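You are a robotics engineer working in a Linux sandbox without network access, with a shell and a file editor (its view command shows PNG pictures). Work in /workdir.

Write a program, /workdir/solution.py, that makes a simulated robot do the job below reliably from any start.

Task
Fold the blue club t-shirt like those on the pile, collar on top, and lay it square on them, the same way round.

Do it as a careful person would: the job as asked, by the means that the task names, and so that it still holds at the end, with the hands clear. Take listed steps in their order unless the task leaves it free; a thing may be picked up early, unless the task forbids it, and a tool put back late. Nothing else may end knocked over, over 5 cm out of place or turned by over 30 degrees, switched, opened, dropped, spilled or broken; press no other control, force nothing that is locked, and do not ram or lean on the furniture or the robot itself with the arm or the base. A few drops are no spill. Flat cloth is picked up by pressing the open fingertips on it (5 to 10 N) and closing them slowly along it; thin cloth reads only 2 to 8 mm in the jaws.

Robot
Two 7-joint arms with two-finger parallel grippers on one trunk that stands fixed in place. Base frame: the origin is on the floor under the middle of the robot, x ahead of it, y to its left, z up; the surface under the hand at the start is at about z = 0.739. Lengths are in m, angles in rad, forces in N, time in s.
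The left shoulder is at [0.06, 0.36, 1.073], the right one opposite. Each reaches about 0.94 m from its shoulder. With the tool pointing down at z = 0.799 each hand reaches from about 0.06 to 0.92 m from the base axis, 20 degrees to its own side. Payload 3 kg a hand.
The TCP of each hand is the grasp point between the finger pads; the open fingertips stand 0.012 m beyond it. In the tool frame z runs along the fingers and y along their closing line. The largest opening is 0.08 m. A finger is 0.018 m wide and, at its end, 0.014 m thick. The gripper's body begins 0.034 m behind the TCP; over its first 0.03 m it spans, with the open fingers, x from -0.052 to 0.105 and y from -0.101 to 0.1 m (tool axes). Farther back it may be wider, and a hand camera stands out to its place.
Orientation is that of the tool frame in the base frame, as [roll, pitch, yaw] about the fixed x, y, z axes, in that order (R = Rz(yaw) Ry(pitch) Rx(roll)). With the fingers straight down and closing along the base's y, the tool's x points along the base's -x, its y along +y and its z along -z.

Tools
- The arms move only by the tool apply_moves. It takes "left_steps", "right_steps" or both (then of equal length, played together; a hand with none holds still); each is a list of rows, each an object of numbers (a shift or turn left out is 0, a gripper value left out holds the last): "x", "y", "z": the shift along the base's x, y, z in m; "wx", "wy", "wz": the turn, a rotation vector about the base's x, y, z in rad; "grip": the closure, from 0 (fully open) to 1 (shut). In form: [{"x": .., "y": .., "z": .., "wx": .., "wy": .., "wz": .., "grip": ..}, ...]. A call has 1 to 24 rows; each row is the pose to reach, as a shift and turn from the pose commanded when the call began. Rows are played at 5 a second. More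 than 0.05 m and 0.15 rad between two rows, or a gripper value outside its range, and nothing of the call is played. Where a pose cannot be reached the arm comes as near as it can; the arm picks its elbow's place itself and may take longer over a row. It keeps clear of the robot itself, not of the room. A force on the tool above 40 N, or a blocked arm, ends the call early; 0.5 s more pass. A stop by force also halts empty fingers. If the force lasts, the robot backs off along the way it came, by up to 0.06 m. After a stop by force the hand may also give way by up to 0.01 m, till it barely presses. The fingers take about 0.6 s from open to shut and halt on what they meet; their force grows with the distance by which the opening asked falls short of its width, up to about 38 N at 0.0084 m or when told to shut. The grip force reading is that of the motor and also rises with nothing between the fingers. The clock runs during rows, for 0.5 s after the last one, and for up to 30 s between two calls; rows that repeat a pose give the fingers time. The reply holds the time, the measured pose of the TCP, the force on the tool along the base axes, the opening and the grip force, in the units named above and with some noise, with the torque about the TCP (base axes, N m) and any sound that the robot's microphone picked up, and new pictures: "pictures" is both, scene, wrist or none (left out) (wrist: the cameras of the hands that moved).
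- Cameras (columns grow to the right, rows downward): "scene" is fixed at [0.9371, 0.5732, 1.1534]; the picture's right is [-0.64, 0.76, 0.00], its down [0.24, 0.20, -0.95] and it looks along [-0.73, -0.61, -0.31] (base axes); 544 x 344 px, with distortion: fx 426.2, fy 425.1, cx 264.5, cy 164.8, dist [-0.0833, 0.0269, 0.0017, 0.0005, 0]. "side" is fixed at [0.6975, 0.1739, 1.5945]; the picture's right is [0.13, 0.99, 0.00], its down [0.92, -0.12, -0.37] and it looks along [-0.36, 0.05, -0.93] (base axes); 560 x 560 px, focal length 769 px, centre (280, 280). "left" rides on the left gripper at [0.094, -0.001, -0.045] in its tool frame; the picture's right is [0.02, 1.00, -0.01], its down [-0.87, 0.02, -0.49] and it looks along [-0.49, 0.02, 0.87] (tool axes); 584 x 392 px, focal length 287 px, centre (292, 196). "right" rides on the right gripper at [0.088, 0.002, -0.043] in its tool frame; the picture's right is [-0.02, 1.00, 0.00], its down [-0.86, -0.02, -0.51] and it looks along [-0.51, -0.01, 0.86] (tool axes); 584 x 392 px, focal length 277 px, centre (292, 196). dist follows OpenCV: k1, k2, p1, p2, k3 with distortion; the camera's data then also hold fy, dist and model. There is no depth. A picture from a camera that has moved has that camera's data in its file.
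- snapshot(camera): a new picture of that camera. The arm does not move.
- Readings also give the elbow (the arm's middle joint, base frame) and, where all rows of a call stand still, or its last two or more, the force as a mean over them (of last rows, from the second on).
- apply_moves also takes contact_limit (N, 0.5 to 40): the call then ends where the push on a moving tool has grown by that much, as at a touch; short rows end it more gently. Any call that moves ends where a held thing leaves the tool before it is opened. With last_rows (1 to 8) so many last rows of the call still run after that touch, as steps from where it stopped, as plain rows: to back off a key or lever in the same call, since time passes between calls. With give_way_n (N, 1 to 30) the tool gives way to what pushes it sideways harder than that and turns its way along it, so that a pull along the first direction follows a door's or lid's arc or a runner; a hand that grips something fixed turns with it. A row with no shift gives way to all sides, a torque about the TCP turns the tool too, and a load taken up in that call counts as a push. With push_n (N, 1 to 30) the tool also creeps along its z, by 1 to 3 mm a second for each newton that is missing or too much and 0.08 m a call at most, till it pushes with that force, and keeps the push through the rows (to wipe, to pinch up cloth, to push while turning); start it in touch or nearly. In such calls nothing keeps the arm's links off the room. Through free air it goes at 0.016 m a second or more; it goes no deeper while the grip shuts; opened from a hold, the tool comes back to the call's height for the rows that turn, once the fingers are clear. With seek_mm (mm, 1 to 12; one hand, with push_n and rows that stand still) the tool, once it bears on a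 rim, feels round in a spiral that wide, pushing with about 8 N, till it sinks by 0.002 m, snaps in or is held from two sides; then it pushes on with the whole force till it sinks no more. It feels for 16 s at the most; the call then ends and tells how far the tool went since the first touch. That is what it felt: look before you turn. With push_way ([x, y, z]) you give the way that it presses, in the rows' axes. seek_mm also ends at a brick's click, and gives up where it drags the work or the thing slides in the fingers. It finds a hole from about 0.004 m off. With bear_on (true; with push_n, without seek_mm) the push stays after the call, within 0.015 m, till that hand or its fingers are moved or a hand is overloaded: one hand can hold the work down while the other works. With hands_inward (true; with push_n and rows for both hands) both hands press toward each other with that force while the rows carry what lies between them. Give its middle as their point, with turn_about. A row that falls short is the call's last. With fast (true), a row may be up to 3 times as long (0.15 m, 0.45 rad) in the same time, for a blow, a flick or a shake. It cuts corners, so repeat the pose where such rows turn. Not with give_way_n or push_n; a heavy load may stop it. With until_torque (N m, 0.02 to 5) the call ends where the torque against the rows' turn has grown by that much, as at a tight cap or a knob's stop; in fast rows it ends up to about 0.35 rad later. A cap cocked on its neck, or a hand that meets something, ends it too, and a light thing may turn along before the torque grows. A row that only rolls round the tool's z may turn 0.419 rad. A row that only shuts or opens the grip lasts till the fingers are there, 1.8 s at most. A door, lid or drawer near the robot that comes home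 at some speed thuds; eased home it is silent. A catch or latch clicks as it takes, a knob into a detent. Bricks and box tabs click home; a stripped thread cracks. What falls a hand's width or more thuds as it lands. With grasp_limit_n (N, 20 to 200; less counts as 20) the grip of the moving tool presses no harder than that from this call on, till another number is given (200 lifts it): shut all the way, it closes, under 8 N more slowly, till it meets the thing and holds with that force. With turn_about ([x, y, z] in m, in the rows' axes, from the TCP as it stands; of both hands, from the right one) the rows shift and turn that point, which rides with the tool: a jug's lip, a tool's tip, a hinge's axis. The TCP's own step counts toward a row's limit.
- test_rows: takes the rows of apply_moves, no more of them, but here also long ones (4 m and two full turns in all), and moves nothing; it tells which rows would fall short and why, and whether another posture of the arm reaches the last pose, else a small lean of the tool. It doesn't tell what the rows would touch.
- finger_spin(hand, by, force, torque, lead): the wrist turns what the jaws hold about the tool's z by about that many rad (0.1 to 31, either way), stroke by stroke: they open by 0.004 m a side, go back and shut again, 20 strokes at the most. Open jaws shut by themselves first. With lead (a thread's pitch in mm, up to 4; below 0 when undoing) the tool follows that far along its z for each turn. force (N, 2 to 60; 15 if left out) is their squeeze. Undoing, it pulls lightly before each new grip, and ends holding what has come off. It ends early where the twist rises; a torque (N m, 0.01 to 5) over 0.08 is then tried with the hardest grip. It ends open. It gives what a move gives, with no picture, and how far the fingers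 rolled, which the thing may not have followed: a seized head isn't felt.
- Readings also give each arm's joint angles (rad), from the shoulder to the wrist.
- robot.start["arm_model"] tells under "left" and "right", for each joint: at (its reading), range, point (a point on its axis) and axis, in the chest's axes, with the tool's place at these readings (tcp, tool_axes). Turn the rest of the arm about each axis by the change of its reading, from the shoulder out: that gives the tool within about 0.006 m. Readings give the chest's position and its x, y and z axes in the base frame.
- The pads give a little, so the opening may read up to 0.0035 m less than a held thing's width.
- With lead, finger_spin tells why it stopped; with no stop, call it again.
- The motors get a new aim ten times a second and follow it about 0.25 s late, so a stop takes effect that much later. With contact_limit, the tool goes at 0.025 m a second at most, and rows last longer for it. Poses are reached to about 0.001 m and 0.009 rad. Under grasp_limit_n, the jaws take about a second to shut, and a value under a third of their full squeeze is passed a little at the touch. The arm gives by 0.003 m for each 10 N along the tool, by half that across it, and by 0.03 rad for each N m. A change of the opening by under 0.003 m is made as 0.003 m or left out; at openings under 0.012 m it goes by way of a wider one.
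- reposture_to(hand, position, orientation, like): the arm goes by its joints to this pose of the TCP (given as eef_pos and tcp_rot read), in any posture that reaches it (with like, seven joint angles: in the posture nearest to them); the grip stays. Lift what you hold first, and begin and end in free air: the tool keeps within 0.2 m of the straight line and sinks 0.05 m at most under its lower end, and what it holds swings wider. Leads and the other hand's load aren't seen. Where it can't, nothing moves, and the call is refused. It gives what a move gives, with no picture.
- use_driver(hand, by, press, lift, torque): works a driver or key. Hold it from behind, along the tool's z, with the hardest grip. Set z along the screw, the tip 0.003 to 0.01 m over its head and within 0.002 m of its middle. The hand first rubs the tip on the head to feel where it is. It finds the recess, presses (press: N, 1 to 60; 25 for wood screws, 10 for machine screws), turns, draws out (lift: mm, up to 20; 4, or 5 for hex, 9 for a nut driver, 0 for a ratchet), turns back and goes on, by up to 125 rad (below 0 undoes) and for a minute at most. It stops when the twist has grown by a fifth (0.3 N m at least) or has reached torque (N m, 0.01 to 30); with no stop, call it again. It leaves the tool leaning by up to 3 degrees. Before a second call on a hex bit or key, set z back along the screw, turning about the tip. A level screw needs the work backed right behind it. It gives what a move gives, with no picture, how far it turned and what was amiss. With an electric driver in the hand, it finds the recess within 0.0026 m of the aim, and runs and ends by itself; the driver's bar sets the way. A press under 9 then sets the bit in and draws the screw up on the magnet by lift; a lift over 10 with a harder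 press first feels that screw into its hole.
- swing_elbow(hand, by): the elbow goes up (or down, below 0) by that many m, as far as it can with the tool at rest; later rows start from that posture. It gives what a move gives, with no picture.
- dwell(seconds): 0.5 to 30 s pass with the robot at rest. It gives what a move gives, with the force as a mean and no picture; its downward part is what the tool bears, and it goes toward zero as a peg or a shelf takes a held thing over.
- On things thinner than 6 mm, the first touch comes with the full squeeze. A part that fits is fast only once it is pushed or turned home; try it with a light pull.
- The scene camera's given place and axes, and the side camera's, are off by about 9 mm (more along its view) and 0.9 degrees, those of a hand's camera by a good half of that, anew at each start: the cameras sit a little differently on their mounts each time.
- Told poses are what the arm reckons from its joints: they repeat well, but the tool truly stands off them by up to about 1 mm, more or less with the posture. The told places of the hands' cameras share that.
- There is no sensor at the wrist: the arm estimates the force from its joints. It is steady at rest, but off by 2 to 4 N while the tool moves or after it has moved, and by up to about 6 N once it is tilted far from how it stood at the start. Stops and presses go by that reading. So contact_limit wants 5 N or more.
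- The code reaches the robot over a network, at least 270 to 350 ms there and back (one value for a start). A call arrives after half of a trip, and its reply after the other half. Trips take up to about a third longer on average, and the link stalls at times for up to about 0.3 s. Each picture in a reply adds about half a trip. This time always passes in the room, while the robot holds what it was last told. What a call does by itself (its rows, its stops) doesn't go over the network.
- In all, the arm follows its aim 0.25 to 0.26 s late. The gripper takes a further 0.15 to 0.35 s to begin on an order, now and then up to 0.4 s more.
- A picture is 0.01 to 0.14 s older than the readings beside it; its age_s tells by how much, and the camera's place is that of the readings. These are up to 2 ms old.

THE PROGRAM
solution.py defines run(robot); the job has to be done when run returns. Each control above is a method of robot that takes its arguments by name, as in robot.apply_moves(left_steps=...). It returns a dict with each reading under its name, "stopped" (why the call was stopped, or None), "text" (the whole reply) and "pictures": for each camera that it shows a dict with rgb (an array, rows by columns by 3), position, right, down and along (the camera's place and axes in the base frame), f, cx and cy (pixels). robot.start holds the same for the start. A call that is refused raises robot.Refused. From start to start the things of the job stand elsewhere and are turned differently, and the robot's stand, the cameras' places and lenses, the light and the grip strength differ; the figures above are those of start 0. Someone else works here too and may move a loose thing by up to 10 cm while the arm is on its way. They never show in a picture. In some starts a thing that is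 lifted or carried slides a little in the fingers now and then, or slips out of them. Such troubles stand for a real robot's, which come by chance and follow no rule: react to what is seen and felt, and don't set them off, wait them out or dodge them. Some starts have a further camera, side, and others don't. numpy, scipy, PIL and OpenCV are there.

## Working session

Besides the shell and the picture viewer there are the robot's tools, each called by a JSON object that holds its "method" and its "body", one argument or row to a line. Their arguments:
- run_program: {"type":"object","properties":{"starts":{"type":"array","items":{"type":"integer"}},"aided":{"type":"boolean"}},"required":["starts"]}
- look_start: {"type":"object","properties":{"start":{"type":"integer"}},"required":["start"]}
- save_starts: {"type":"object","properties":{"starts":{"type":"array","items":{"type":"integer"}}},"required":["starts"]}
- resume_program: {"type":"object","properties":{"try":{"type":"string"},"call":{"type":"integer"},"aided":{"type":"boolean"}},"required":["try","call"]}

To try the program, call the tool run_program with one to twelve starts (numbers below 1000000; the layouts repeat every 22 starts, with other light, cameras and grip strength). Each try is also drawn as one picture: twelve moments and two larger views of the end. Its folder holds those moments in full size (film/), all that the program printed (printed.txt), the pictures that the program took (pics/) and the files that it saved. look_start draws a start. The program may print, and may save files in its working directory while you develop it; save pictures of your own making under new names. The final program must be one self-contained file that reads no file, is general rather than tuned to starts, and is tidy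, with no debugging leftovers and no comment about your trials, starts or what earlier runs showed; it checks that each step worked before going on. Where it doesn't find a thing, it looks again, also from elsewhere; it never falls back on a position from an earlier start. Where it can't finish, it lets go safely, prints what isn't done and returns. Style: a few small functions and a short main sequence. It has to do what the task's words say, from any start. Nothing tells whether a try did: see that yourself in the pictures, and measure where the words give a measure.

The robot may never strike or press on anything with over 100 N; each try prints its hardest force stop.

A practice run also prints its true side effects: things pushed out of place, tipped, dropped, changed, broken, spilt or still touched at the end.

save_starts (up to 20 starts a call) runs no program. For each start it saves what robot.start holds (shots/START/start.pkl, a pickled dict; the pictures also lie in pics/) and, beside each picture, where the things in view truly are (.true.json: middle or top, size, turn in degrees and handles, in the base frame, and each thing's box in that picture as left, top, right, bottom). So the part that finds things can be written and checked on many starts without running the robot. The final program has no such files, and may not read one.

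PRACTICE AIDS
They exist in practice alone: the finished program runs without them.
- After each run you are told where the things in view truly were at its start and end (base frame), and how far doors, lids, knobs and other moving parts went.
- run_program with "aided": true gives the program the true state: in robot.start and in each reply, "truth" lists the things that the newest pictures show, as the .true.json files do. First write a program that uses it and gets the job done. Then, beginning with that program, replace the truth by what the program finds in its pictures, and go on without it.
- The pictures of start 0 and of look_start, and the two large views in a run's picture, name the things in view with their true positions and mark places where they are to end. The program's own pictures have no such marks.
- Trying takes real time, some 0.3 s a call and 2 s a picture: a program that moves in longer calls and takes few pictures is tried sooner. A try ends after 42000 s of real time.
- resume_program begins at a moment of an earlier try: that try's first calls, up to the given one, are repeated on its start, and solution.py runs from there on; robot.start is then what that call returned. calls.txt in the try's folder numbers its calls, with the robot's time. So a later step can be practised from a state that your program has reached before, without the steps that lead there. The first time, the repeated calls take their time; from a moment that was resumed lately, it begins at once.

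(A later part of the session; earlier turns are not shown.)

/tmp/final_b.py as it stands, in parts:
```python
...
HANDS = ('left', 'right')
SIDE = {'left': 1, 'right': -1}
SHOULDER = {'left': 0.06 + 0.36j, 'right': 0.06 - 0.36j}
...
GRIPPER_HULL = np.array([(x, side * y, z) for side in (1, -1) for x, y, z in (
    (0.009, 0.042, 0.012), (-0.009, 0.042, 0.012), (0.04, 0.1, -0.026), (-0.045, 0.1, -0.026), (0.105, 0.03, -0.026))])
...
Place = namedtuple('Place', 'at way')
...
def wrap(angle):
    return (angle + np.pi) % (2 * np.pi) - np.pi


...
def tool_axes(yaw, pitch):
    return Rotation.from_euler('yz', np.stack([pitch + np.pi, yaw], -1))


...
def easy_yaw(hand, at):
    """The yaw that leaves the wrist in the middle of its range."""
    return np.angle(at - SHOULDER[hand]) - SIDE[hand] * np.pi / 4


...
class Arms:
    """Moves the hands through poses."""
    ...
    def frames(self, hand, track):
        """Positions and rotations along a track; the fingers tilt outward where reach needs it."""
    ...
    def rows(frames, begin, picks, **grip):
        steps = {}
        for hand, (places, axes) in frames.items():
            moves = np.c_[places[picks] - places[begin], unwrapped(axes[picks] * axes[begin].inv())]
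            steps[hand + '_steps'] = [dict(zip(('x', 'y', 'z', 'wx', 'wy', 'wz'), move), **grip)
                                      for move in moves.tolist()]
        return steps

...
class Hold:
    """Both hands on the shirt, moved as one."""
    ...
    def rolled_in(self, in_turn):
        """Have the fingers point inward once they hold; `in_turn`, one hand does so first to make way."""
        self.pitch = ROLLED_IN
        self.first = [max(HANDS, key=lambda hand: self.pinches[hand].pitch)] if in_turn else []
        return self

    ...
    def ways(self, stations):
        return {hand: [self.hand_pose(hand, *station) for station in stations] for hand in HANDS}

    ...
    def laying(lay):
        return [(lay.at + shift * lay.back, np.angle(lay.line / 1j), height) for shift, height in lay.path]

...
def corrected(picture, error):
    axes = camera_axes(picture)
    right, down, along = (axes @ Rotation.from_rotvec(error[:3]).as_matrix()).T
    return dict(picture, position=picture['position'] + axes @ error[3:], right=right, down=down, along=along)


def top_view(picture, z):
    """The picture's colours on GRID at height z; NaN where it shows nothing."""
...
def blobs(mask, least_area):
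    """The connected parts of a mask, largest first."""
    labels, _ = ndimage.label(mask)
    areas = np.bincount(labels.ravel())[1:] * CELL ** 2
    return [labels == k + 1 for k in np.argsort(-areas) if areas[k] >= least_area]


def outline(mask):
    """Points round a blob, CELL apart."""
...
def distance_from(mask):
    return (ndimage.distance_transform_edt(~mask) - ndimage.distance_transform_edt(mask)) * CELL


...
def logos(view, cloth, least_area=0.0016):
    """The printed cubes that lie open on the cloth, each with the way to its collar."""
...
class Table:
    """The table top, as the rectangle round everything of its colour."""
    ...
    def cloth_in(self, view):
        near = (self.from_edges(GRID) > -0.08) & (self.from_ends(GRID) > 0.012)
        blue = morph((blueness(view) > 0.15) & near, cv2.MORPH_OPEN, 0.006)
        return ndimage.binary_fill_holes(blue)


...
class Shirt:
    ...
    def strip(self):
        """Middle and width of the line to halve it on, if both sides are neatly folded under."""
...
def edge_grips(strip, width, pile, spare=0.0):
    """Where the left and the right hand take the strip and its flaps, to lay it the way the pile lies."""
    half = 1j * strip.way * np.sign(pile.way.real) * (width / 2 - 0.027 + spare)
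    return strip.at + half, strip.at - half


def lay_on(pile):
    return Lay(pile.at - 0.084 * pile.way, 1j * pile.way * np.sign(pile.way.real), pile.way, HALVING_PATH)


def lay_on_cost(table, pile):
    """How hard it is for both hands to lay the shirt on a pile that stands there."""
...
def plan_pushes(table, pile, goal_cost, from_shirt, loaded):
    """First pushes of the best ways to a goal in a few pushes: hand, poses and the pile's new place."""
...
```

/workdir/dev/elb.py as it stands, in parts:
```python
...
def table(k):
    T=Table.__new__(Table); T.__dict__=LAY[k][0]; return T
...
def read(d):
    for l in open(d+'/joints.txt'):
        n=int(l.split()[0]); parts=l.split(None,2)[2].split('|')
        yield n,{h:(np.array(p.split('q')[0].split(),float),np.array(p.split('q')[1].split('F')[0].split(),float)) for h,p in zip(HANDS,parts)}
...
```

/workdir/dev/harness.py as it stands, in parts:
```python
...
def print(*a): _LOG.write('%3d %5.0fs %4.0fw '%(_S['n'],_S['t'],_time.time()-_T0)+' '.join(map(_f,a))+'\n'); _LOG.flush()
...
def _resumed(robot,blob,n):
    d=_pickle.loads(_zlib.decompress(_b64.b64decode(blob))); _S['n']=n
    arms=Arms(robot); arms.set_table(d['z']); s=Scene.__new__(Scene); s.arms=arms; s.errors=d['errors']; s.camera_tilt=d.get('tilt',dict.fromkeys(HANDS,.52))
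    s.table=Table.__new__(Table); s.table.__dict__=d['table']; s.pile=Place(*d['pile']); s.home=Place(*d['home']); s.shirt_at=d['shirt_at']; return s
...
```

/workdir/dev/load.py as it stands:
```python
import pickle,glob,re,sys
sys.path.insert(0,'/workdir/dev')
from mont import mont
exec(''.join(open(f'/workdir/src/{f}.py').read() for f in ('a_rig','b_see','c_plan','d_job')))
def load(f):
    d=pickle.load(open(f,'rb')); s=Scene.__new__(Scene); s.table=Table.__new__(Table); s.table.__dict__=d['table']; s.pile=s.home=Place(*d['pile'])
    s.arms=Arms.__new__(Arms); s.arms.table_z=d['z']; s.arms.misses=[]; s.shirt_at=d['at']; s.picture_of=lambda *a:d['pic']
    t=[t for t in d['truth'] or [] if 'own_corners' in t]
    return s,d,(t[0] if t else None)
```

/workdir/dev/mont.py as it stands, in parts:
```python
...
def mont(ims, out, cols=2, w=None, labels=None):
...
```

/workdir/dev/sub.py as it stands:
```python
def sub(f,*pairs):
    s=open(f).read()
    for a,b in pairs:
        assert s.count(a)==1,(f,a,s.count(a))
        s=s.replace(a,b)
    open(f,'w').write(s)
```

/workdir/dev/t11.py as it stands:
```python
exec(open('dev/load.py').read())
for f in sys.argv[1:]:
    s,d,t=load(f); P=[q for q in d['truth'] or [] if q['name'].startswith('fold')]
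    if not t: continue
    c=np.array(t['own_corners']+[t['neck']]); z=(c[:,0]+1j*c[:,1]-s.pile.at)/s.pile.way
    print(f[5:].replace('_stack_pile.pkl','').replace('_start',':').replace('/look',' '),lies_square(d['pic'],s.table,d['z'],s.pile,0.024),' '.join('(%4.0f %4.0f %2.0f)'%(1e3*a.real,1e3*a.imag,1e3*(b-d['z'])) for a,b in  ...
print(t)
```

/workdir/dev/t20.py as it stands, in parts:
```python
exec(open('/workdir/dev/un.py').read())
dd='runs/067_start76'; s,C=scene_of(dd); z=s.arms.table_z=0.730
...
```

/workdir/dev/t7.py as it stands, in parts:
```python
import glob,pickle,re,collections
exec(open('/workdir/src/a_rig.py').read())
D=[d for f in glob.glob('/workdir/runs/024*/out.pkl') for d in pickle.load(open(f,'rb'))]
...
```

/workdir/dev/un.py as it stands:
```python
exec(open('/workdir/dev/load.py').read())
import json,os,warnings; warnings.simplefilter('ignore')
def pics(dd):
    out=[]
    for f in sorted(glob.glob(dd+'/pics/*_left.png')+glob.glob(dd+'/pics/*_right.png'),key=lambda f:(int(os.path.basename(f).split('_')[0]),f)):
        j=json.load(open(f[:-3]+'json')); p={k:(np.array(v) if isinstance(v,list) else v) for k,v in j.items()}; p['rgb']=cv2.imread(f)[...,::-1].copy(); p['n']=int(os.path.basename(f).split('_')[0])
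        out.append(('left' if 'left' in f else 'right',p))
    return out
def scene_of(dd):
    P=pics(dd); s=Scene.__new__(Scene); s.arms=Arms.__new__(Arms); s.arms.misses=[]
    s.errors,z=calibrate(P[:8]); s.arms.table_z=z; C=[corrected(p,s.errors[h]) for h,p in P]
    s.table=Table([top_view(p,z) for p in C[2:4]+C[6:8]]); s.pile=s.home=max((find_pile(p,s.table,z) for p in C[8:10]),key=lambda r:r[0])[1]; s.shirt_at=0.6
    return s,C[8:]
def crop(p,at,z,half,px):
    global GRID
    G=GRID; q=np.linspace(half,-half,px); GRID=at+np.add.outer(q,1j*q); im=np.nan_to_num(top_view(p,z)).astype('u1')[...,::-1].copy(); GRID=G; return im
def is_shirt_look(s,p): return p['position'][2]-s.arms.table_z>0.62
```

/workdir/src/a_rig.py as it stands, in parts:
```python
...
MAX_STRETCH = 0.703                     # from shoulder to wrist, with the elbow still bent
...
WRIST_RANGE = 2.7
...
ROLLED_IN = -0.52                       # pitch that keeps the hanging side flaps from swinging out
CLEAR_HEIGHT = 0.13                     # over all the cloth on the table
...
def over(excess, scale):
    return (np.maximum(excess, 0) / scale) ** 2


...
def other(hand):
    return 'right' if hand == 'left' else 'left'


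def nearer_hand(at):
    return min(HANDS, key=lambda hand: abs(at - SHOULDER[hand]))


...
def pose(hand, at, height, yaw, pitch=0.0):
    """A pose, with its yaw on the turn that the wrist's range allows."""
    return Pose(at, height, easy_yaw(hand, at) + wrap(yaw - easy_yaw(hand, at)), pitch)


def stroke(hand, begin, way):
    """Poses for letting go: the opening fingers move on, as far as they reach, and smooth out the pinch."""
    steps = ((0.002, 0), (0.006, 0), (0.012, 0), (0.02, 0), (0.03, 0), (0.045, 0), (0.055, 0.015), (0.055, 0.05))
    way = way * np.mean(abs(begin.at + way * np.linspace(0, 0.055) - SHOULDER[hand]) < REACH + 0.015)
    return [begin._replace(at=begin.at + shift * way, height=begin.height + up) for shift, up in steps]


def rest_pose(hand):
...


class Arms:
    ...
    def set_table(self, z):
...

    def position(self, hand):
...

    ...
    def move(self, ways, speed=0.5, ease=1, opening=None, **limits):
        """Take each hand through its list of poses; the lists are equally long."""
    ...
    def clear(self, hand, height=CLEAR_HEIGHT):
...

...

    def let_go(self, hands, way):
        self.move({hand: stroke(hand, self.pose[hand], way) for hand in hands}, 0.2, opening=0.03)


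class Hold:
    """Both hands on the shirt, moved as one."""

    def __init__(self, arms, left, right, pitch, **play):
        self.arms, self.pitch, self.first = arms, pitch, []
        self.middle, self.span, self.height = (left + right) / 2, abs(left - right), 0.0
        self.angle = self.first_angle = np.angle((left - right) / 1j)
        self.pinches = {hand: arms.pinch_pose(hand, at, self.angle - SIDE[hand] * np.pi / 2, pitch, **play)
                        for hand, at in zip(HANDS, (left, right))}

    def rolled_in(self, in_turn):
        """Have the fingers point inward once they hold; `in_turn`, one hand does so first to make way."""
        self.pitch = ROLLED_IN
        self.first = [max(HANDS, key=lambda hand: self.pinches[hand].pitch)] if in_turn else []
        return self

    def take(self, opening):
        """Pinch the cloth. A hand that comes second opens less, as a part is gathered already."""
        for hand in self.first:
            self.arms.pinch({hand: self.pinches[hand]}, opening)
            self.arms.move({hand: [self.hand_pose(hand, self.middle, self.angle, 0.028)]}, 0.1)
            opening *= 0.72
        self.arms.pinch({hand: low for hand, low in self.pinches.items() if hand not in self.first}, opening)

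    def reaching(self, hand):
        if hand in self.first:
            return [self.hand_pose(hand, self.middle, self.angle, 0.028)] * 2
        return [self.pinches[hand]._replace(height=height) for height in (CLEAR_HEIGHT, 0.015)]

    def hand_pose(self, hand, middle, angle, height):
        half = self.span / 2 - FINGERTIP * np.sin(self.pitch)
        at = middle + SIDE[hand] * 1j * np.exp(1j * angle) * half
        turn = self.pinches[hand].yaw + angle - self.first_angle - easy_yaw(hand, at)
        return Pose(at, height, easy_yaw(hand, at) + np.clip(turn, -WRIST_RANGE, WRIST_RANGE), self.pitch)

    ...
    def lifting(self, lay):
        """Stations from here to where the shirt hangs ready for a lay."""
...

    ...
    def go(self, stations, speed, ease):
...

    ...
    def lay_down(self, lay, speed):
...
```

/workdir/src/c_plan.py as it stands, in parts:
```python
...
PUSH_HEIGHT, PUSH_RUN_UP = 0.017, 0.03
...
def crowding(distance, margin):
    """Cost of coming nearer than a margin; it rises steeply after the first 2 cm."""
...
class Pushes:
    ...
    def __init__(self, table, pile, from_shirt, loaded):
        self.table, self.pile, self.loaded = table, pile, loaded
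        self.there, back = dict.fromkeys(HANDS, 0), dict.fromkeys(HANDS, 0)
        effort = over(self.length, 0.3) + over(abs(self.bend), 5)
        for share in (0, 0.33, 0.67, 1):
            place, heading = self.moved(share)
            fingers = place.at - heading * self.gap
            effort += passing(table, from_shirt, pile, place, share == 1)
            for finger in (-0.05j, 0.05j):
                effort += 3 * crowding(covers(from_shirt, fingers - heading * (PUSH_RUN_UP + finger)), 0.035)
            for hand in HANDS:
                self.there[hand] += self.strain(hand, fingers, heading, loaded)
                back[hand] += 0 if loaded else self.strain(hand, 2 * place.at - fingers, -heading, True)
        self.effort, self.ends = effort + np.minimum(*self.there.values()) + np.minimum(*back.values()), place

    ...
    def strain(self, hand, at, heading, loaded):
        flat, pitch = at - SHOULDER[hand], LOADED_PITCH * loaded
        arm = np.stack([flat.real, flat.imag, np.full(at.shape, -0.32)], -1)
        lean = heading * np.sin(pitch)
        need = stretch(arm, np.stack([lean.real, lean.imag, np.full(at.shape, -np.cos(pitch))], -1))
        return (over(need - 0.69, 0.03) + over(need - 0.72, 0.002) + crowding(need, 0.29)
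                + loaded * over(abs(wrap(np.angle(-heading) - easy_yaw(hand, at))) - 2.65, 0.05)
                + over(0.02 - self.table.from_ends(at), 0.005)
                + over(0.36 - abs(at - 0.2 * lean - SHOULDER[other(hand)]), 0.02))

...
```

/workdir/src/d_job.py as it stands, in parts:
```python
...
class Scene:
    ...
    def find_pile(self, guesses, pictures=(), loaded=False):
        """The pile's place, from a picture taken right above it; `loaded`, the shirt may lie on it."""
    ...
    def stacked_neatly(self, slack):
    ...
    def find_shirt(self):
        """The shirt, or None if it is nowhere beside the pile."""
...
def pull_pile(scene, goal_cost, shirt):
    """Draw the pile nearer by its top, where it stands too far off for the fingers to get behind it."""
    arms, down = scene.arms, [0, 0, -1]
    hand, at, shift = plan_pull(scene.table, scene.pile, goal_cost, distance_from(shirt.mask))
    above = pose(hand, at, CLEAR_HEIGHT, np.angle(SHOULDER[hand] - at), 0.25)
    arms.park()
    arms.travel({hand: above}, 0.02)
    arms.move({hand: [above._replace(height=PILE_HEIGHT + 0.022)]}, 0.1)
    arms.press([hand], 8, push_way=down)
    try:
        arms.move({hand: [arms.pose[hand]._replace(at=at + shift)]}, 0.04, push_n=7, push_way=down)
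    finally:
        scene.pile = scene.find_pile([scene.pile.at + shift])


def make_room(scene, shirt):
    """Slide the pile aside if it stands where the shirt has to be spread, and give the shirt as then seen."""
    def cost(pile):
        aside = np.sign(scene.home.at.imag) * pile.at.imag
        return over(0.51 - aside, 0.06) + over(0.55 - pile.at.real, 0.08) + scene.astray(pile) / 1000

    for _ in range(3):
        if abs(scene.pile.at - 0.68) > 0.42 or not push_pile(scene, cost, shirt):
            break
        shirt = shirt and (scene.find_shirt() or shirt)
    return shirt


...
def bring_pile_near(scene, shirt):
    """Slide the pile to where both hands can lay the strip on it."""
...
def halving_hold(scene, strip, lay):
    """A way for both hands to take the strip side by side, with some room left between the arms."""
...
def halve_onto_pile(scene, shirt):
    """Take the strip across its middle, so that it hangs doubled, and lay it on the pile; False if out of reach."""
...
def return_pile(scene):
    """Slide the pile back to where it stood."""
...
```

View /workdir/runs/067_start73/film.png

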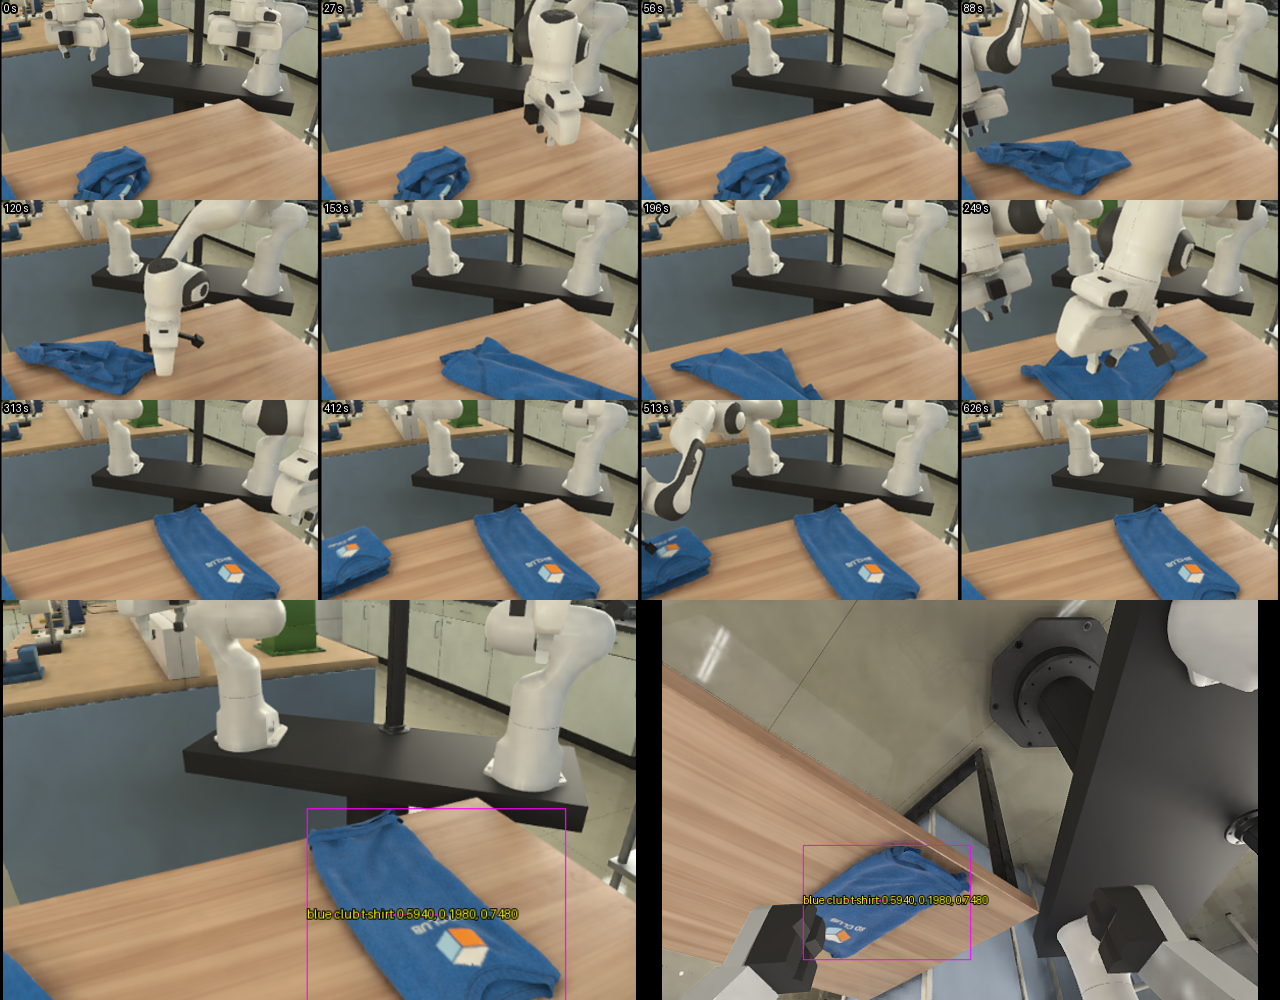

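```bash
cd /workdir; cat > dev/t21.py <<'E'
exec(open('/workdir/dev/un.py').read())
from multiprocessing import Pool
def one(dd):
    s,C=scene_of(dd); out=[]
    z=np.median([p['position'][2] for p in C if p['position'][2]-s.arms.table_z<0.54])
    P=[p for p in C if abs(p['position'][2]-z)<0.03 and p['along'][2]<-0.995] or [C[0]]
    z=s.arms.table_z=P[0]['position'][2]-0.483
    H=[p['position'][2]-z for p in C]
    for k in [k for k,h in enumerate(H) if 0.54<h<0.63]:
        j=max(i for i in range(k) if H[i]<0.54); pile=s.pile=find_pile(C[j],s.table,z)[1]
        s.picture_of=lambda *a:C[k-1]; sh=s.find_shirt(); st=sh and sh.strip()
        v=top_view(C[k],z+0.057); b=blobs(s.table.cloth_in(v),0.035)[0]; g=(outline(b)-pile.at)/pile.way; L=logos(v,b)
        if not L: continue
        out.append(dict(dd=dd[5:],pile=tuple(pile),strip=st and (tuple(st[0]),st[1]),slogo=st and ((sh.logo.at-st[0].at)/st[0].way),logo=(L[0].at-pile.at)/pile.way,box=(g.real.min(),g.real.max(),g.imag.min(),g.imag.max()),rear=(g.imag[g.real<-0.08].min(),g.imag[g.real<-0.08].max()),cost=lay_on_cost(s.table,pile),z=z))
    return out
R=sum(Pool(2).map(one,[d for d in sorted(glob.glob('runs/060*')+glob.glob('runs/067*')) if d[-2:] not in('56','73','76')]),[])
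pickle.dump(R,open('dev/stacks.pkl','wb'))
for r in sorted(R,key=lambda r:r['pile'][0].imag):
    p=Place(*r['pile']); st=r['strip'] and Place(*r['strip'][0])
    print(r['dd'][-4:],'pile %.2f %5.2f %4.0f c%4.1f'%(p.at.real,p.at.imag,np.degrees(np.angle(p.way)),r['cost']),'logo %3.0f %3.0f'%(1000*r['logo'].real,1000*r['logo'].imag),'box',np.round(1000*np.array(r['box'])).astype(int),'rear %3.0f'%(500*sum(r['rear'])),st and 'strip %.2f %5.2f %4.0f w%.0f sl %3.0f %3.0f R %.2f %.2f'%(st.at.real,st.at.imag,np.degrees(np.angle(st.way)),1000*r['strip'][1],1000*r['slogo'].real,1000*r['slogo'].imag,*[abs(g-SHOULDER[h]) for g,h in zip(edge_grips(st,.205,p),HANDS)]))
E
time python3 dev/t21.py; cat > dev/t22.py <<'E'
exec(open('/workdir/dev/un.py').read())
s,C=scene_of('runs/067_start73'); z=s.arms.table_z=0.741
s.pile=find_pile([p for p in C if p['n']==179][0],s.table,z)[1]; s.picture_of=lambda *a:[p for p in C if p['n']>179][0]; sh=s.find_shirt()
def push_pile(scene,goal,shirt):
    for h,poses,after in plan_pushes(s.table,s.pile,goal,distance_from(shirt.mask),False):
        pl,ax=s.arms.frames(h,np.array(poses[:2])); print(h,np.round(poses[0],2),'twist %.2f'%(poses[0].yaw-easy_yaw(h,poses[0].at)),np.round(after.at,2),'tilt',np.arccos(-ax.apply([0,0,1])[:,2]).round(2),'hull',(ax[0].apply(GRIPPER_HULL)[:,2]+pl[0,2]-z).round(3))
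    sys.exit()
bring_pile_near(s,sh)
E
python3 dev/t22.py
```

```text
rt63 pile 0.58 -0.34   16 c17.1 logo  33  -6 box [-117  129 -107  101] rear  -2 strip 0.61 -0.02  -33 w208 sl 145  -9 R 0.67 0.58
rt77 pile 0.65 -0.26   15 c 5.6 logo  19 -29 box [-123  131 -123   99] rear  -1 strip 0.67  0.11   61 w193 sl 125  -4 R 0.59 0.81
rt77 pile 0.65 -0.26   16 c 5.8 logo  16 -21 box [-130  131 -120   95] rear  -8 strip 0.68  0.12   61 w206 sl 119  11 R 0.59 0.82
rt77 pile 0.65 -0.25   11 c 4.3 logo   7 -19 box [-133  133 -124   98] rear  -8 strip 0.69  0.11   61 w208 sl 120   8 R 0.61 0.82
rt57 pile 0.62 -0.25    6 c 2.9 logo  15  -5 box [-121  126 -114  120] rear   4 strip 0.58  0.13   46 w221 sl 129 -11 R 0.50 0.73
rt62 pile 0.62 -0.25    7 c 3.4 logo  17  -3 box [-120  131 -100  107] rear   1 None
rt75 pile 0.62 -0.23    1 c 3.2 logo   5 -10 box [-128  130 -109  119] rear  -5 strip 0.59  0.13   40 w205 sl 125 -12 R 0.51 0.72
rt78 pile 0.65 -0.22   12 c 3.1 logo  15  -4 box [-126  114 -109  101] rear  -2 strip 0.65  0.14   47 w201 sl 135  12 R 0.56 0.78
rt62 pile 0.65 -0.21   10 c 2.4 logo  19  -7 box [-121  127 -109  101] rear   1 strip 0.58  0.13   37 w199 sl 130  -5 R 0.51 0.71
rt57 pile 0.63 -0.21    8 c 1.8 logo  17   0 box [-122  129  -99  110] rear  -1 strip 0.61  0.16   33 w196 sl 128  -5 R 0.52 0.75
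rt62 pile 0.63 -0.21    9 c 1.9 logo  -3   0 box [-130  116 -108  118] rear  -5 strip 0.60  0.14   36 w203 sl 119 -10 R 0.53 0.73
rt78 pile 0.66 -0.21   10 c 2.5 logo   9 -16 box [-133  124 -119   99] rear   1 strip 0.67  0.14   46 w199 sl 128   2 R 0.58 0.80
rt79 pile 0.61 -0.20   -9 c 3.5 logo  28  12 box [-120  127 -102  120] rear   2 strip 0.58  0.18   49 w213 sl 139  11 R 0.48 0.76
rt81 pile 0.66 -0.20   11 c 2.5 logo  18  -4 box [-120  128 -113  114] rear   2 strip 0.59  0.10   33 w215 sl 131 -14 R 0.53 0.69
rt59 pile 0.66 -0.20   10 c 2.3 logo  26  -5 box [-120  128  -99  105] rear  -0 strip 0.58  0.10   40 w186 sl 141  -1 R 0.52 0.70
rt81 pile 0.66 -0.20   13 c 2.7 logo  10   5 box [-116  130  -95  122] rear   0 strip 0.60  0.11   29 w186 sl 127  -6 R 0.54 0.70
rt64 pile 0.62 -0.20    5 c 1.4 logo  31  -3 box [-117  127 -112  107] rear   6 strip 0.58  0.18   55 w207 sl 141   3 R 0.47 0.76
rt81 pile 0.67 -0.19   16 c 3.3 logo   5   4 box [-118  120 -100  117] rear  -2 strip 0.59  0.10   32 w196 sl 126  -7 R 0.53 0.69
rt81 pile 0.68 -0.19   14 c 2.9 logo  16  -7 box [-118  127 -115  118] rear   2 strip 0.58  0.11   35 w211 sl 128  -5 R 0.52 0.69
rt60 pile 0.61 -0.19    4 c 1.9 logo  18  -4 box [-119  121 -115  109] rear   5 strip 0.58  0.18   49 w199 sl 135  -8 R 0.48 0.76
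rt82 pile 0.60 -0.18   -1 c 2.6 logo  11   0 box [-122  123 -103  101] rear   1 strip 0.59  0.19   49 w197 sl 126  -5 R 0.48 0.77
rt74 pile 0.61 -0.18    7 c 1.2 logo   5   4 box [-122  118 -102  116] rear  -1 strip 0.55  0.15   40 w203 sl 124   4 R 0.47 0.70
rt58 pile 0.69 -0.17   13 c 2.4 logo   3  12 box [-127  122 -102  123] rear  -1 strip 0.68  0.15   30 w203 sl 118  -6 R 0.60 0.79
rt58 pile 0.68 -0.17   12 c 2.1 logo  30  17 box [-121  152 -113  131] rear  -2 strip 0.66  0.14   29 w215 sl 144   3 R 0.59 0.77
1053 pile 0.74 -0.15   21 c 5.4 logo  -1  -0 box [-141  127 -109  110] rear  -6 strip 0.66  0.18   33 w208 sl 114  -7 R 0.57 0.79
rt61 pile 0.69 -0.14   13 c 1.6 logo  18   3 box [-125  130 -118  106] rear  -1 strip 0.59  0.21   50 w212 sl 134   9 R 0.48 0.78
rt83 pile 0.68 -0.14   12 c 1.4 logo  30  -1 box [-127  128 -112  114] rear  -3 strip 0.58  0.20   52 w213 sl 147   7 R 0.47 0.77
rt66 pile 0.69 -0.13   18 c 2.3 logo  27   4 box [-124  130 -105  117] rear  -3 strip 0.58  0.20   50 w207 sl 140  11 R 0.48 0.77
rt80 pile 0.66 -0.13   12 c 0.9 logo  22   5 box [-118  126 -109  117] rear   1 strip 0.56  0.21   55 w201 sl 137   8 R 0.45 0.77
1053 pile 0.74 -0.12   18 c 3.7 logo  16 -17 box [-118  124 -119  103] rear   0 strip 0.63  0.16   36 w207 sl 127 -13 R 0.54 0.76
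rt66 pile 0.70 -0.11   20 c 2.6 logo   2 -10 box [-136  131 -116  104] rear   4 strip 0.58  0.21   51 w204 sl 131   7 R 0.48 0.78
rt66 pile 0.71 -0.11   17 c 2.1 logo  -7 -14 box [-150  115 -114  102] rear -10 strip 0.60  0.22   54 w186 sl 125  16 R 0.49 0.80
rt65 pile 0.69  0.17  171 c 3.7 logo  13  12 box [-119  125 -103  114] rear  -2 strip 0.60 -0.17  128 w203 sl 124  15 R 0.77 0.50
rt65 pile 0.66  0.18  171 c 2.5 logo  20   7 box [-118  130 -106  109] rear  -1 strip 0.59 -0.17  129 w210 sl 129   9 R 0.76 0.50
right [ 0.93-0.35j  0.02+0.j   -0.54+0.j    0.  +0.j  ] twist -1.33 (0.68-0.1j) tilt [0.78 0.42] hull [0.057 0.068 0.087 0.138 0.022 0.026 0.037 0.013 0.064 0.   ]
right [ 0.93-0.35j  0.02+0.j   -0.54+0.j    0.  +0.j  ] twist -1.33 (0.7-0.16j) tilt [0.78 0.42] hull [0.057 0.068 0.087 0.138 0.022 0.026 0.037 0.013 0.064 0.   ]
right [ 0.93-0.35j  0.02+0.j   -0.54+0.j    0.  +0.j  ] twist -1.33 (0.64-0.1j) tilt [0.78 0.42] hull [0.057 0.068 0.087 0.138 0.022 0.026 0.037 0.013 0.064 0.   ]
right [ 0.93-0.35j  0.02+0.j   -0.54+0.j    0.  +0.j  ] twist -1.33 (0.7-0.18j) tilt [0.78 0.42] hull [0.057 0.068 0.087 0.138 0.022 0.026 0.037 0.013 0.064 0.   ]
right [ 0.93-0.35j  0.02+0.j   -0.54+0.j    0.  +0.j  ] twist -1.33 (0.63-0.12j) tilt [0.78 0.42] hull [0.057 0.068 0.087 0.138 0.022 0.026 0.037 0.013 0.064 0.   ]
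real	0m21.106s
user	0m35.086s
sys	0m2.443s
```

```bash
cd /workdir; cat > dev/t23.py <<'E'
exec(open('/workdir/dev/un.py').read())
A=Arms.__new__(Arms); rows=[]
for r in pickle.load(open('dev/stacks.pkl','rb')):
    if not r['strip']: continue
    A.table_z=r['z']; p=Place(*r['pile']); st=Place(*r['strip'][0]); h=Hold(A,*edge_grips(st,r['strip'][1],p),-0.08,yaw_play=0.4)
    dy=[wrap(h.pinches[k].yaw-h.angle+SIDE[k]*np.pi/2) for k in HANDS]; pt=[h.pinches[k].pitch for k in HANDS]
    h.rolled_in(False); W=h.ways(h.laying(lay_on(p))); tl=[(A.frames(k,np.array(W[k]))[1]*tool_axes(*np.array(W[k])[:,2:].real.T).inv()).magnitude()[1] for k in HANDS]
    rows.append((max(pt),r['dd'][-4:],np.round(pt,2),np.round(dy,2),np.round(tl,2),round(1000*r['logo'].imag),round(1000*r['slogo'].imag),round(500*(r['box'][2]+r['box'][3]))))
for r in sorted(rows,key=lambda r:r[0]): print(*r[1:])
E
python3 dev/t23.py; ls runs/067_start77/film runs/067_start78/film | tr '\n' ' '; cat dev/multi.py dev/e23.py dev/hv.sh; grep -n test_rows runs/067_start78/calls.txt | head -24 | tr '\n' ' ';  echo; grep test_rows runs/067_start77/calls.txt | head -40 | cut -d' ' -f1,2 | tr '\n' ','
```

```text
rt57 [-0.09 -0.09] [0. 0.] [0.06 0.  ] -5 -11 3
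rt57 [-0.09 -0.09] [0. 0.] [0. 0.] 0 -5 6
rt58 [-0.09 -0.09] [0. 0.] [0.02 0.08] 17 3 9
rt58 [-0.09 -0.24] [ 0.  -0.3] [0.06 0.  ] 12 -6 10
rt59 [-0.09 -0.09] [0. 0.] [0.06 0.  ] -5 -1 3
rt60 [-0.09 -0.09] [ 0. -0.] [0. 0.] -4 -8 -3
rt62 [-0.09 -0.09] [ 0. -0.] [0. 0.] 0 -10 5
rt62 [-0.09 -0.09] [0. 0.] [0.02 0.  ] -7 -5 -4
rt63 [-0.09 -0.09] [0. 0.] [0. 0.] -6 -9 -3
rt64 [-0.09 -0.09] [0. 0.] [0. 0.] -3 3 -2
rt65 [-0.09 -0.09] [0. 0.] [0. 0.] 12 15 5
rt65 [-0.09 -0.09] [0. 0.] [0. 0.] 7 9 2
rt66 [-0.09 -0.09] [0. 0.] [0.   0.26] 4 11 6
1053 [-0.09 -0.36] [ 0.  -0.2] [0.14 0.48] 0 -7 0
1053 [-0.09 -0.09] [ 0. -0.] [0.1  0.54] -17 -13 -8
rt74 [-0.09 -0.09] [0. 0.] [0. 0.] 4 4 7
rt75 [-0.09 -0.09] [0. 0.] [0.12 0.  ] -10 -12 5
rt79 [-0.09 -0.09] [ 0. -0.] [0.22 0.  ] 12 11 9
rt80 [-0.09 -0.09] [0. 0.] [0. 0.] 5 8 4
rt81 [-0.09 -0.09] [0. 0.] [0.02 0.  ] -4 -14 1
rt81 [-0.09 -0.09] [0. 0.] [0.04 0.  ] 5 -6 13
rt81 [-0.09 -0.09] [0. 0.] [0.02 0.12] -7 -5 2
rt81 [-0.09 -0.09] [0. 0.] [0.   0.12] 4 -7 8
rt82 [-0.09 -0.09] [0. 0.] [0. 0.] 0 -5 -1
rt83 [-0.09 -0.03] [0. 0.] [0.  0.1] -1 7 1
rt78 [-0.09  0.03] [0. 0.] [0.02 0.  ] -4 12 -4
rt66 [-0.09  0.06] [0. 0.] [0.   0.36] -10 7 -6
rt61 [-0.09  0.09] [0. 0.] [0.   0.14] 3 9 -6
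rt78 [-0.09  0.24] [0.  0.1] [0.1  0.04] -16 2 -10
rt77 [-0.09  0.27] [ 0. -0.] [0.12 0.  ] -29 -4 -12
rt66 [-0.09  0.36] [0.  0.2] [0.   0.44] -14 16 -6
rt77 [-0.09  0.42] [0.  0.1] [0.14 0.  ] -19 8 -13
rt77 [-0.09  0.48] [0.  0.1] [0.04 0.08] -21 11 -13
runs/067_start77/film: 00_0s.png 01_87s.png 02_200s.png 03_414s.png 04_815s.png 05_1117s.png 06_1537s.png 07_2107s.png 08_2876s.png 09_3358s.png 10_3925s.png 11_4375s.png  runs/067_start78/film: 00_0s.png 01_38s.png 02_77s.png 03_125s.png 04_178s.png 05_250s.png 06_393s.png 07_553s.png 08_723s.png 09_848s.png 10_996s.png 11_1153s.png # usage: multi.py exp.py "VAR=.." run:call ...
import sys,base64,zlib,subprocess
subprocess.run(['python3','/workdir/dev/build.py'],check=True)
B={}
for a in sys.argv[3:]:
    r,c=a.split(':'); c=int(c)
    t=[float(l.split()[1][:-1]) for l in open(f'/workdir/runs/{r}/log.txt') if l.split() and l.split()[0]==str(c)][0]
    B[t]=(a,c,base64.b64encode(zlib.compress(open(f'/workdir/runs/{r}/state{c:03d}.pkl','rb').read())).decode())
s=f"_B={B!r}\ndef main(robot):\n    global KEY\n    KEY,c,b=_B[min(_B,key=lambda t:abs(t-robot.start['t']))]; print('FROM',KEY); experiment(_resumed(robot,b,c))\n"
s+=open(sys.argv[1]).read()+'\n'+sys.argv[2]+'\n'
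open('/workdir/solution.py','a').write(s); compile(open('/workdir/solution.py').read(),'s','exec')
OPEN=0.07; SPARE=0.0; PITCH=-0.2; ROLL=None; DSPAN=0.0; SEQ=False; LIFT=0.2; LAY=0.15; PATH=None; SHIFT=0.0; AT=0.086; END=0.03; REL=0.03; STEPS=None
def experiment(scene):
    arms=scene.arms; shirt=scene.find_shirt(); strip=shirt.strip(); lay=lay_on(scene.pile)._replace(at=scene.pile.at-AT*scene.pile.way)
    lay=lay._replace(path=tuple((a,PILE_HEIGHT+b) for a,b in PATH or ((0.235, 0.26), (0.225, 0.22), (0.015, END+0.015), (0, END))))
    g=[at+SHIFT*1j*strip[0].way for at in edge_grips(*strip,scene.home,SPARE)]
    hold=Hold(arms,*g,PITCH,yaw_play=0.4); arms.park()
    if ROLL is not None: hold.pitch=ROLL
    if SEQ: hold.in_the_way=[SEQ]
    hold.take(OPEN); hold.span+=DSPAN
    hold.go(hold.lifting(lay),LIFT,3); print('  held',_hands(arms))
    snap=lambda t:cv2.imwrite('side_%s.png'%t,arms.robot.snapshot(camera='side')['pictures']['side']['rgb'][...,::-1])
    hold.go(hold.laying(lay),LAY,1)
    if STEPS: arms.move({h:[arms.pose[h]._replace(at=arms.pose[h].at-s*lay.back,height=arms.pose[h].height+u) for s,u in STEPS] for h in HANDS},0.2,opening=REL)
    else: arms.move({h: stroke(h, arms.pose[h], -lay.back) for h in HANDS}, 0.2, opening=REL)
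    scene.stacked_neatly(0.024)
cd /workdir; d=$(ls -d runs/* | tail -1); date +%H:%M; grep -vE "SHIRT|END|FROM|  = |> " $d/log.txt | sed -E 's/^ *[0-9]+ +[0-9]+s +[0-9]+w//; s/Lay\[.*\]\]//; s/; short by.*//; s/; the comm.*//; s/pinch \{[^}]*\}/pinch/; s/([0-9])00([] ])/\1\2/g' | cut -c1-170; python3 dev/t11.py $d/look*stack* | head -n -1 | cut -c1-90
61:61 145.5 s test_rows 71:71 169.1 s test_rows 84:84 203.1 s test_rows 96:96 228.3 s test_rows 109:109 264.0 s test_rows 129:129 315.8 s test_rows 149:149 371.1 s test_rows 164:164 424.9 s test_rows 165:165 425.2 s test_rows 196:196 503.3 s test_rows 275:275 741.5 s test_rows 285:285 767.5 s test_rows 314:314 847.6 s test_rows 337:337 907.8 s test_rows 357:357 961.5 s test_rows 377:377 1014.3 s test_rows 392:392 1065.8 s test_rows 393:393 1066.2 s test_rows 394:394 1066.5 s test_rows 395:395 1066.9 s test_rows 410:410 1111.1 s test_rows 
29 61.8,76 200.4,87 233.2,100 268.9,112 301.4,125 337.4,138 363.8,151 399.6,161 423.8,190 501.8,212 575.6,223 603.0,236 638.9,255 699.1,274 752.1,293 815.1,313 870.1,338 932.8,353 982.1,354 982.5,355 982.9,356 983.3,392 1074.7,469 1292.7,480 1320.1,493 1354.2,514 1416.3,534 1471.5,553 1521.0,579 1583.8,589 1605.3,602 1639.0,622 1692.4,632 1714.6,709 1933.8,746 2037.4,757 2069.4,770 2103.1,791 2160.3,810 2215.4,
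```

```bash
cd /workdir; cp -r src /tmp/src_067; python3 - <<'E'
exec(open('dev/sub.py').read())
sub('src/a_rig.py',
("""    def let_go(self, hands, way):
        self.move({hand: stroke(hand, self.pose[hand], way) for hand in hands}, 0.2, opening=0.03)
""","""    def let_go(self, hands, way):
        \"\"\"Open the fingers a little on the cloth, and fully on the way up, so that no thick wad stays in them.\"\"\"
        self.move({hand: stroke(hand, self.pose[hand], way) for hand in hands}, 0.2, opening=0.03)
        with contextlib.suppress(Trouble):
            self.move({hand: [self.clear(hand, 0.2)] for hand in hands}, 0.12, 2, opening=0.08)
"""),
("self.arms, self.pitch, self.first = arms, pitch, []","self.arms, self.pitch, self.first = arms, dict.fromkeys(HANDS, pitch), []"),
("""        \"\"\"Have the fingers point inward once they hold; `in_turn`, one hand does so first to make way.\"\"\"
        self.pitch = ROLLED_IN
""","""        \"\"\"Turn both hands' fingers inward once they hold, alike so that the cloth hangs straight.

        `in_turn`, one hand pinches first and makes way for the other.
        \"\"\"
        roll = ROLLED_IN - min(np.mean([low.pitch for low in self.pinches.values()]), -0.09)
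        self.pitch = {hand: low.pitch + roll for hand, low in self.pinches.items()}
"""),
("self.arms.move({hand: [self.hand_pose(hand, self.middle, self.angle, 0.028)]}, 0.1)","self.arms.move({hand: [self.making_way(hand)]}, 0.1)"),
("""    def reaching(self, hand):
        if hand in self.first:
            return [self.hand_pose(hand, self.middle, self.angle, 0.028)] * 2
""","""    def making_way(self, hand):
        return self.hand_pose(hand, self.middle, self.angle, 0.028)._replace(pitch=ROLLED_IN)

    def reaching(self, hand):
        if hand in self.first:
            return [self.making_way(hand)] * 2
"""),
("FINGERTIP * np.sin(self.pitch)","FINGERTIP * np.sin(self.pitch[hand])"),
("-WRIST_RANGE, WRIST_RANGE), self.pitch)","-WRIST_RANGE, WRIST_RANGE), self.pitch[hand])"))
sub('src/c_plan.py',
("over(need - 0.72, 0.002)","over(need - (0.72 if loaded else MAX_STRETCH), 0.002)"),
("""0.002) + crowding(need, 0.29)
                + loaded""","""0.002)
                + crowding(need, 0.29) + loaded"""),
("self.there[hand] += self.strain(hand, fingers, heading, loaded)","self.there[hand] += self.strain(hand, fingers - (share == 0) * PUSH_RUN_UP * heading, heading, loaded)"))
sub('src/d_job.py',
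("""    above = pose(hand, at, CLEAR_HEIGHT, np.angle(SHOULDER[hand] - at), 0.25)
""","""    if goal_cost(Place(scene.pile.at + shift, scene.pile.way)) > 0.8 * goal_cost(scene.pile):
        return
    above = pose(hand, at, CLEAR_HEIGHT, np.angle(SHOULDER[hand] - at), 0.25)
"""),
("""    for _ in range(3):
        if abs(scene.pile.at - SHOULDER[nearer_hand(scene.pile.at)]) > 0.78:
""","""    for far in (0.74, 0.72, 0.72):
        if abs(scene.pile.at - SHOULDER[nearer_hand(scene.pile.at)]) > far:
"""))
E
cat > dev/mk.py <<'E'
exec(open('/workdir/dev/un.py').read())
import base64,zlib,subprocess
B={}
for dd,t,z,n in (('runs/067_start78',424,0.748,None),('runs/067_start77',981,0.738,None),('runs/067_start73',363,0.741,169)):
    s,C=scene_of(dd); P=pics(dd); s.table=Table([top_view(corrected(p,s.errors[h]),z) for h,p in P[2:4]+P[6:8]]); home=find_pile(C[0],s.table,z)[1]
    H=[p['position'][2]-z for p in C]
    j=[p['n'] for p in C].index(n) if n else max(i for i in range(next(k for k,h in enumerate(H) if 0.54<h<0.62)) if H[i]<0.54)
    pile=find_pile(C[j],s.table,z)[1]; print(dd,pile)
    B[t]=base64.b64encode(zlib.compress(pickle.dumps(dict(errors=s.errors,table=s.table.__dict__,pile=tuple(pile),home=tuple(home),shirt_at=0.64+0.15j,z=z)))).decode()
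open('dev/e26.py','w').write(f'''_B={B!r}
def main(robot):
    t=min(_B,key=lambda t:abs(t-robot.start['t'])); s=_resumed(robot,_B[t],0); s.arms.set_table(np.mean([s.arms.position(h)[2] for h in HANDS])-0.35); print(t,s.arms.table_z)
    s.arms.pose={{h:rest_pose(h) for h in HANDS}}; shirt=s.find_shirt()
    if t==363:
        halve_onto_pile(s,shirt); s.stacked_neatly(0.024); return_pile(s); return
    lay=lay_on(s.pile); hold=halving_hold(s,shirt.strip(),lay); print(hold.pitch,hold.first)
    hold.take(0.07); hold.go(hold.lifting(lay),0.2,3); hold.lay_down(lay,0.15); s.stacked_neatly(0.024)
''')
E
python3 dev/mk.py; python3 dev/build.py dev/e26.py; sed -n 160,165p runs/067_start78/calls.txt; sed -n 349,353p runs/067_start77/calls.txt
```

```text
runs/067_start78 Place(at=np.complex128(0.6626496738209215-0.2060927951681508j), way=np.complex128(0.9859642604449038+0.16695651267720568j))
runs/067_start77 Place(at=np.complex128(0.6542706064509946-0.25833929257815463j), way=np.complex128(0.9615986696520351+0.2744594660845864j))
runs/067_start73 Place(at=np.complex128(0.8096809014264148-0.27997513925414264j), way=np.complex128(0.5138751074651443+0.8578650091521897j))
160 417.6 s reposture_to
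161 420.6 s apply_moves
162 421.0 s snapshot
163 424.5 s reposture_to
164 424.9 s test_rows
165 425.2 s test_rows
349 975.0 s reposture_to
350 977.9 s apply_moves
351 978.2 s snapshot
352 981.8 s reposture_to
353 982.1 s test_rows
```

{"method": "resume_program", "body": {
  "try": "067_start78",
  "call": 163,
  "aided": true
}}

```text
start 78: the program ran to its end; ended at 470 s after 19 calls; force stops 0; side effects: club pile was pushed out of place; picture: runs/068_start78/film.png
truly, at the start (base frame, m): blue club t-shirt middle [0.692, -0.027, 0.779], its own corners (two of the hem, then the upper outer ends) [[0.631, 0.026, 0.751], [0.669, -0.048, 0.754], [0.642, -0.098, 0.751], [0.682, 0.077, 0.751]], the middle of its top edge [0.769, -0.094, 0.759], 18% lying open; folded club t-shirt middle [0.73, -0.487, 0.781], turned -67.0 degrees; folded club t-shirt middle [0.743, -0.49, 0.76], turned -70.0 degrees
truly, at the end (base frame, m): blue club t-shirt middle [0.654, -0.223, 0.806], its own corners (two of the hem, then the upper outer ends) [[0.74, -0.177, 0.796], [0.717, -0.208, 0.796], [0.719, -0.196, 0.801], [0.706, -0.216, 0.811]], the middle of its top edge [0.793, -0.213, 0.793], 29% lying open
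```

```bash
cd /workdir; d=$(ls -d runs/* | tail -1); echo $d; cut -c1-330 $d/log.txt
```

```text
runs/068_start78
  0     0s 1329w 424 0.749
  2   427s 1331w SHIRT (0.670,0.144) area 0.091 up True hem 22.287 long 0.507 open None strip [P[(0.666,0.137) 46] 0.203] 0.520
  4   431s 1334w   lay Lay[(0.580,-0.220) line 10 back 10 [0.233 0.302]] span 0.149
  5   431s 1335w   lay Lay[(0.580,-0.220) line 10 back 10 [0.233 0.302]] span 0.135
  5   431s 1335w {l:-0.520 r:-0.130} []
 10   447s 1482w   pinch {l:[(0.611,0.190) 0.025 -0.768 -0.090] r:[(0.713,0.090) 0.025 2.473 0.300]} {l:[4.000 37.800] r:[6.800 29.100]} [0.015 0.020]
 19   469s 1666w STACK False -0.131 0.132 -0.126 0.104 W [0.201 0.209 0.217 0.226] fill 0.882 [P[(0.010,-0.014) -3]] [0.084]
 19   469s 1666w END
```

```bash
cd /workdir; cat > dev/t24.py <<'E'
exec(open('/workdir/dev/un.py').read())
ims=[];lab=[]
for dd in sys.argv[1:]:
    for f in sorted(glob.glob(dd+'/look*.pkl'))[0 if not ims else 1:]:
        s,d,t=load(f); ims.append(crop(d['pic'],d['at'],d['z']+(0.057 if 'stack' in f else 0.01),0.17 if 'stack' in f else .28,344)); lab.append(dd[5:8])
    for f in sorted(glob.glob(dd+'/side*hang*.png')): ims.append(cv2.imread(f)[:,100:444].copy()); lab.append('hang')
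mont(ims,'v/m.png',4,None,lab)
E
python3 dev/t24.py runs/068*; ls runs/068*/film
```

```text
00_0s.png
01_26s.png
02_52s.png
03_77s.png
04_105s.png
05_141s.png
06_169s.png
07_211s.png
08_264s.png
09_333s.png
10_414s.png
11_470s.png
```

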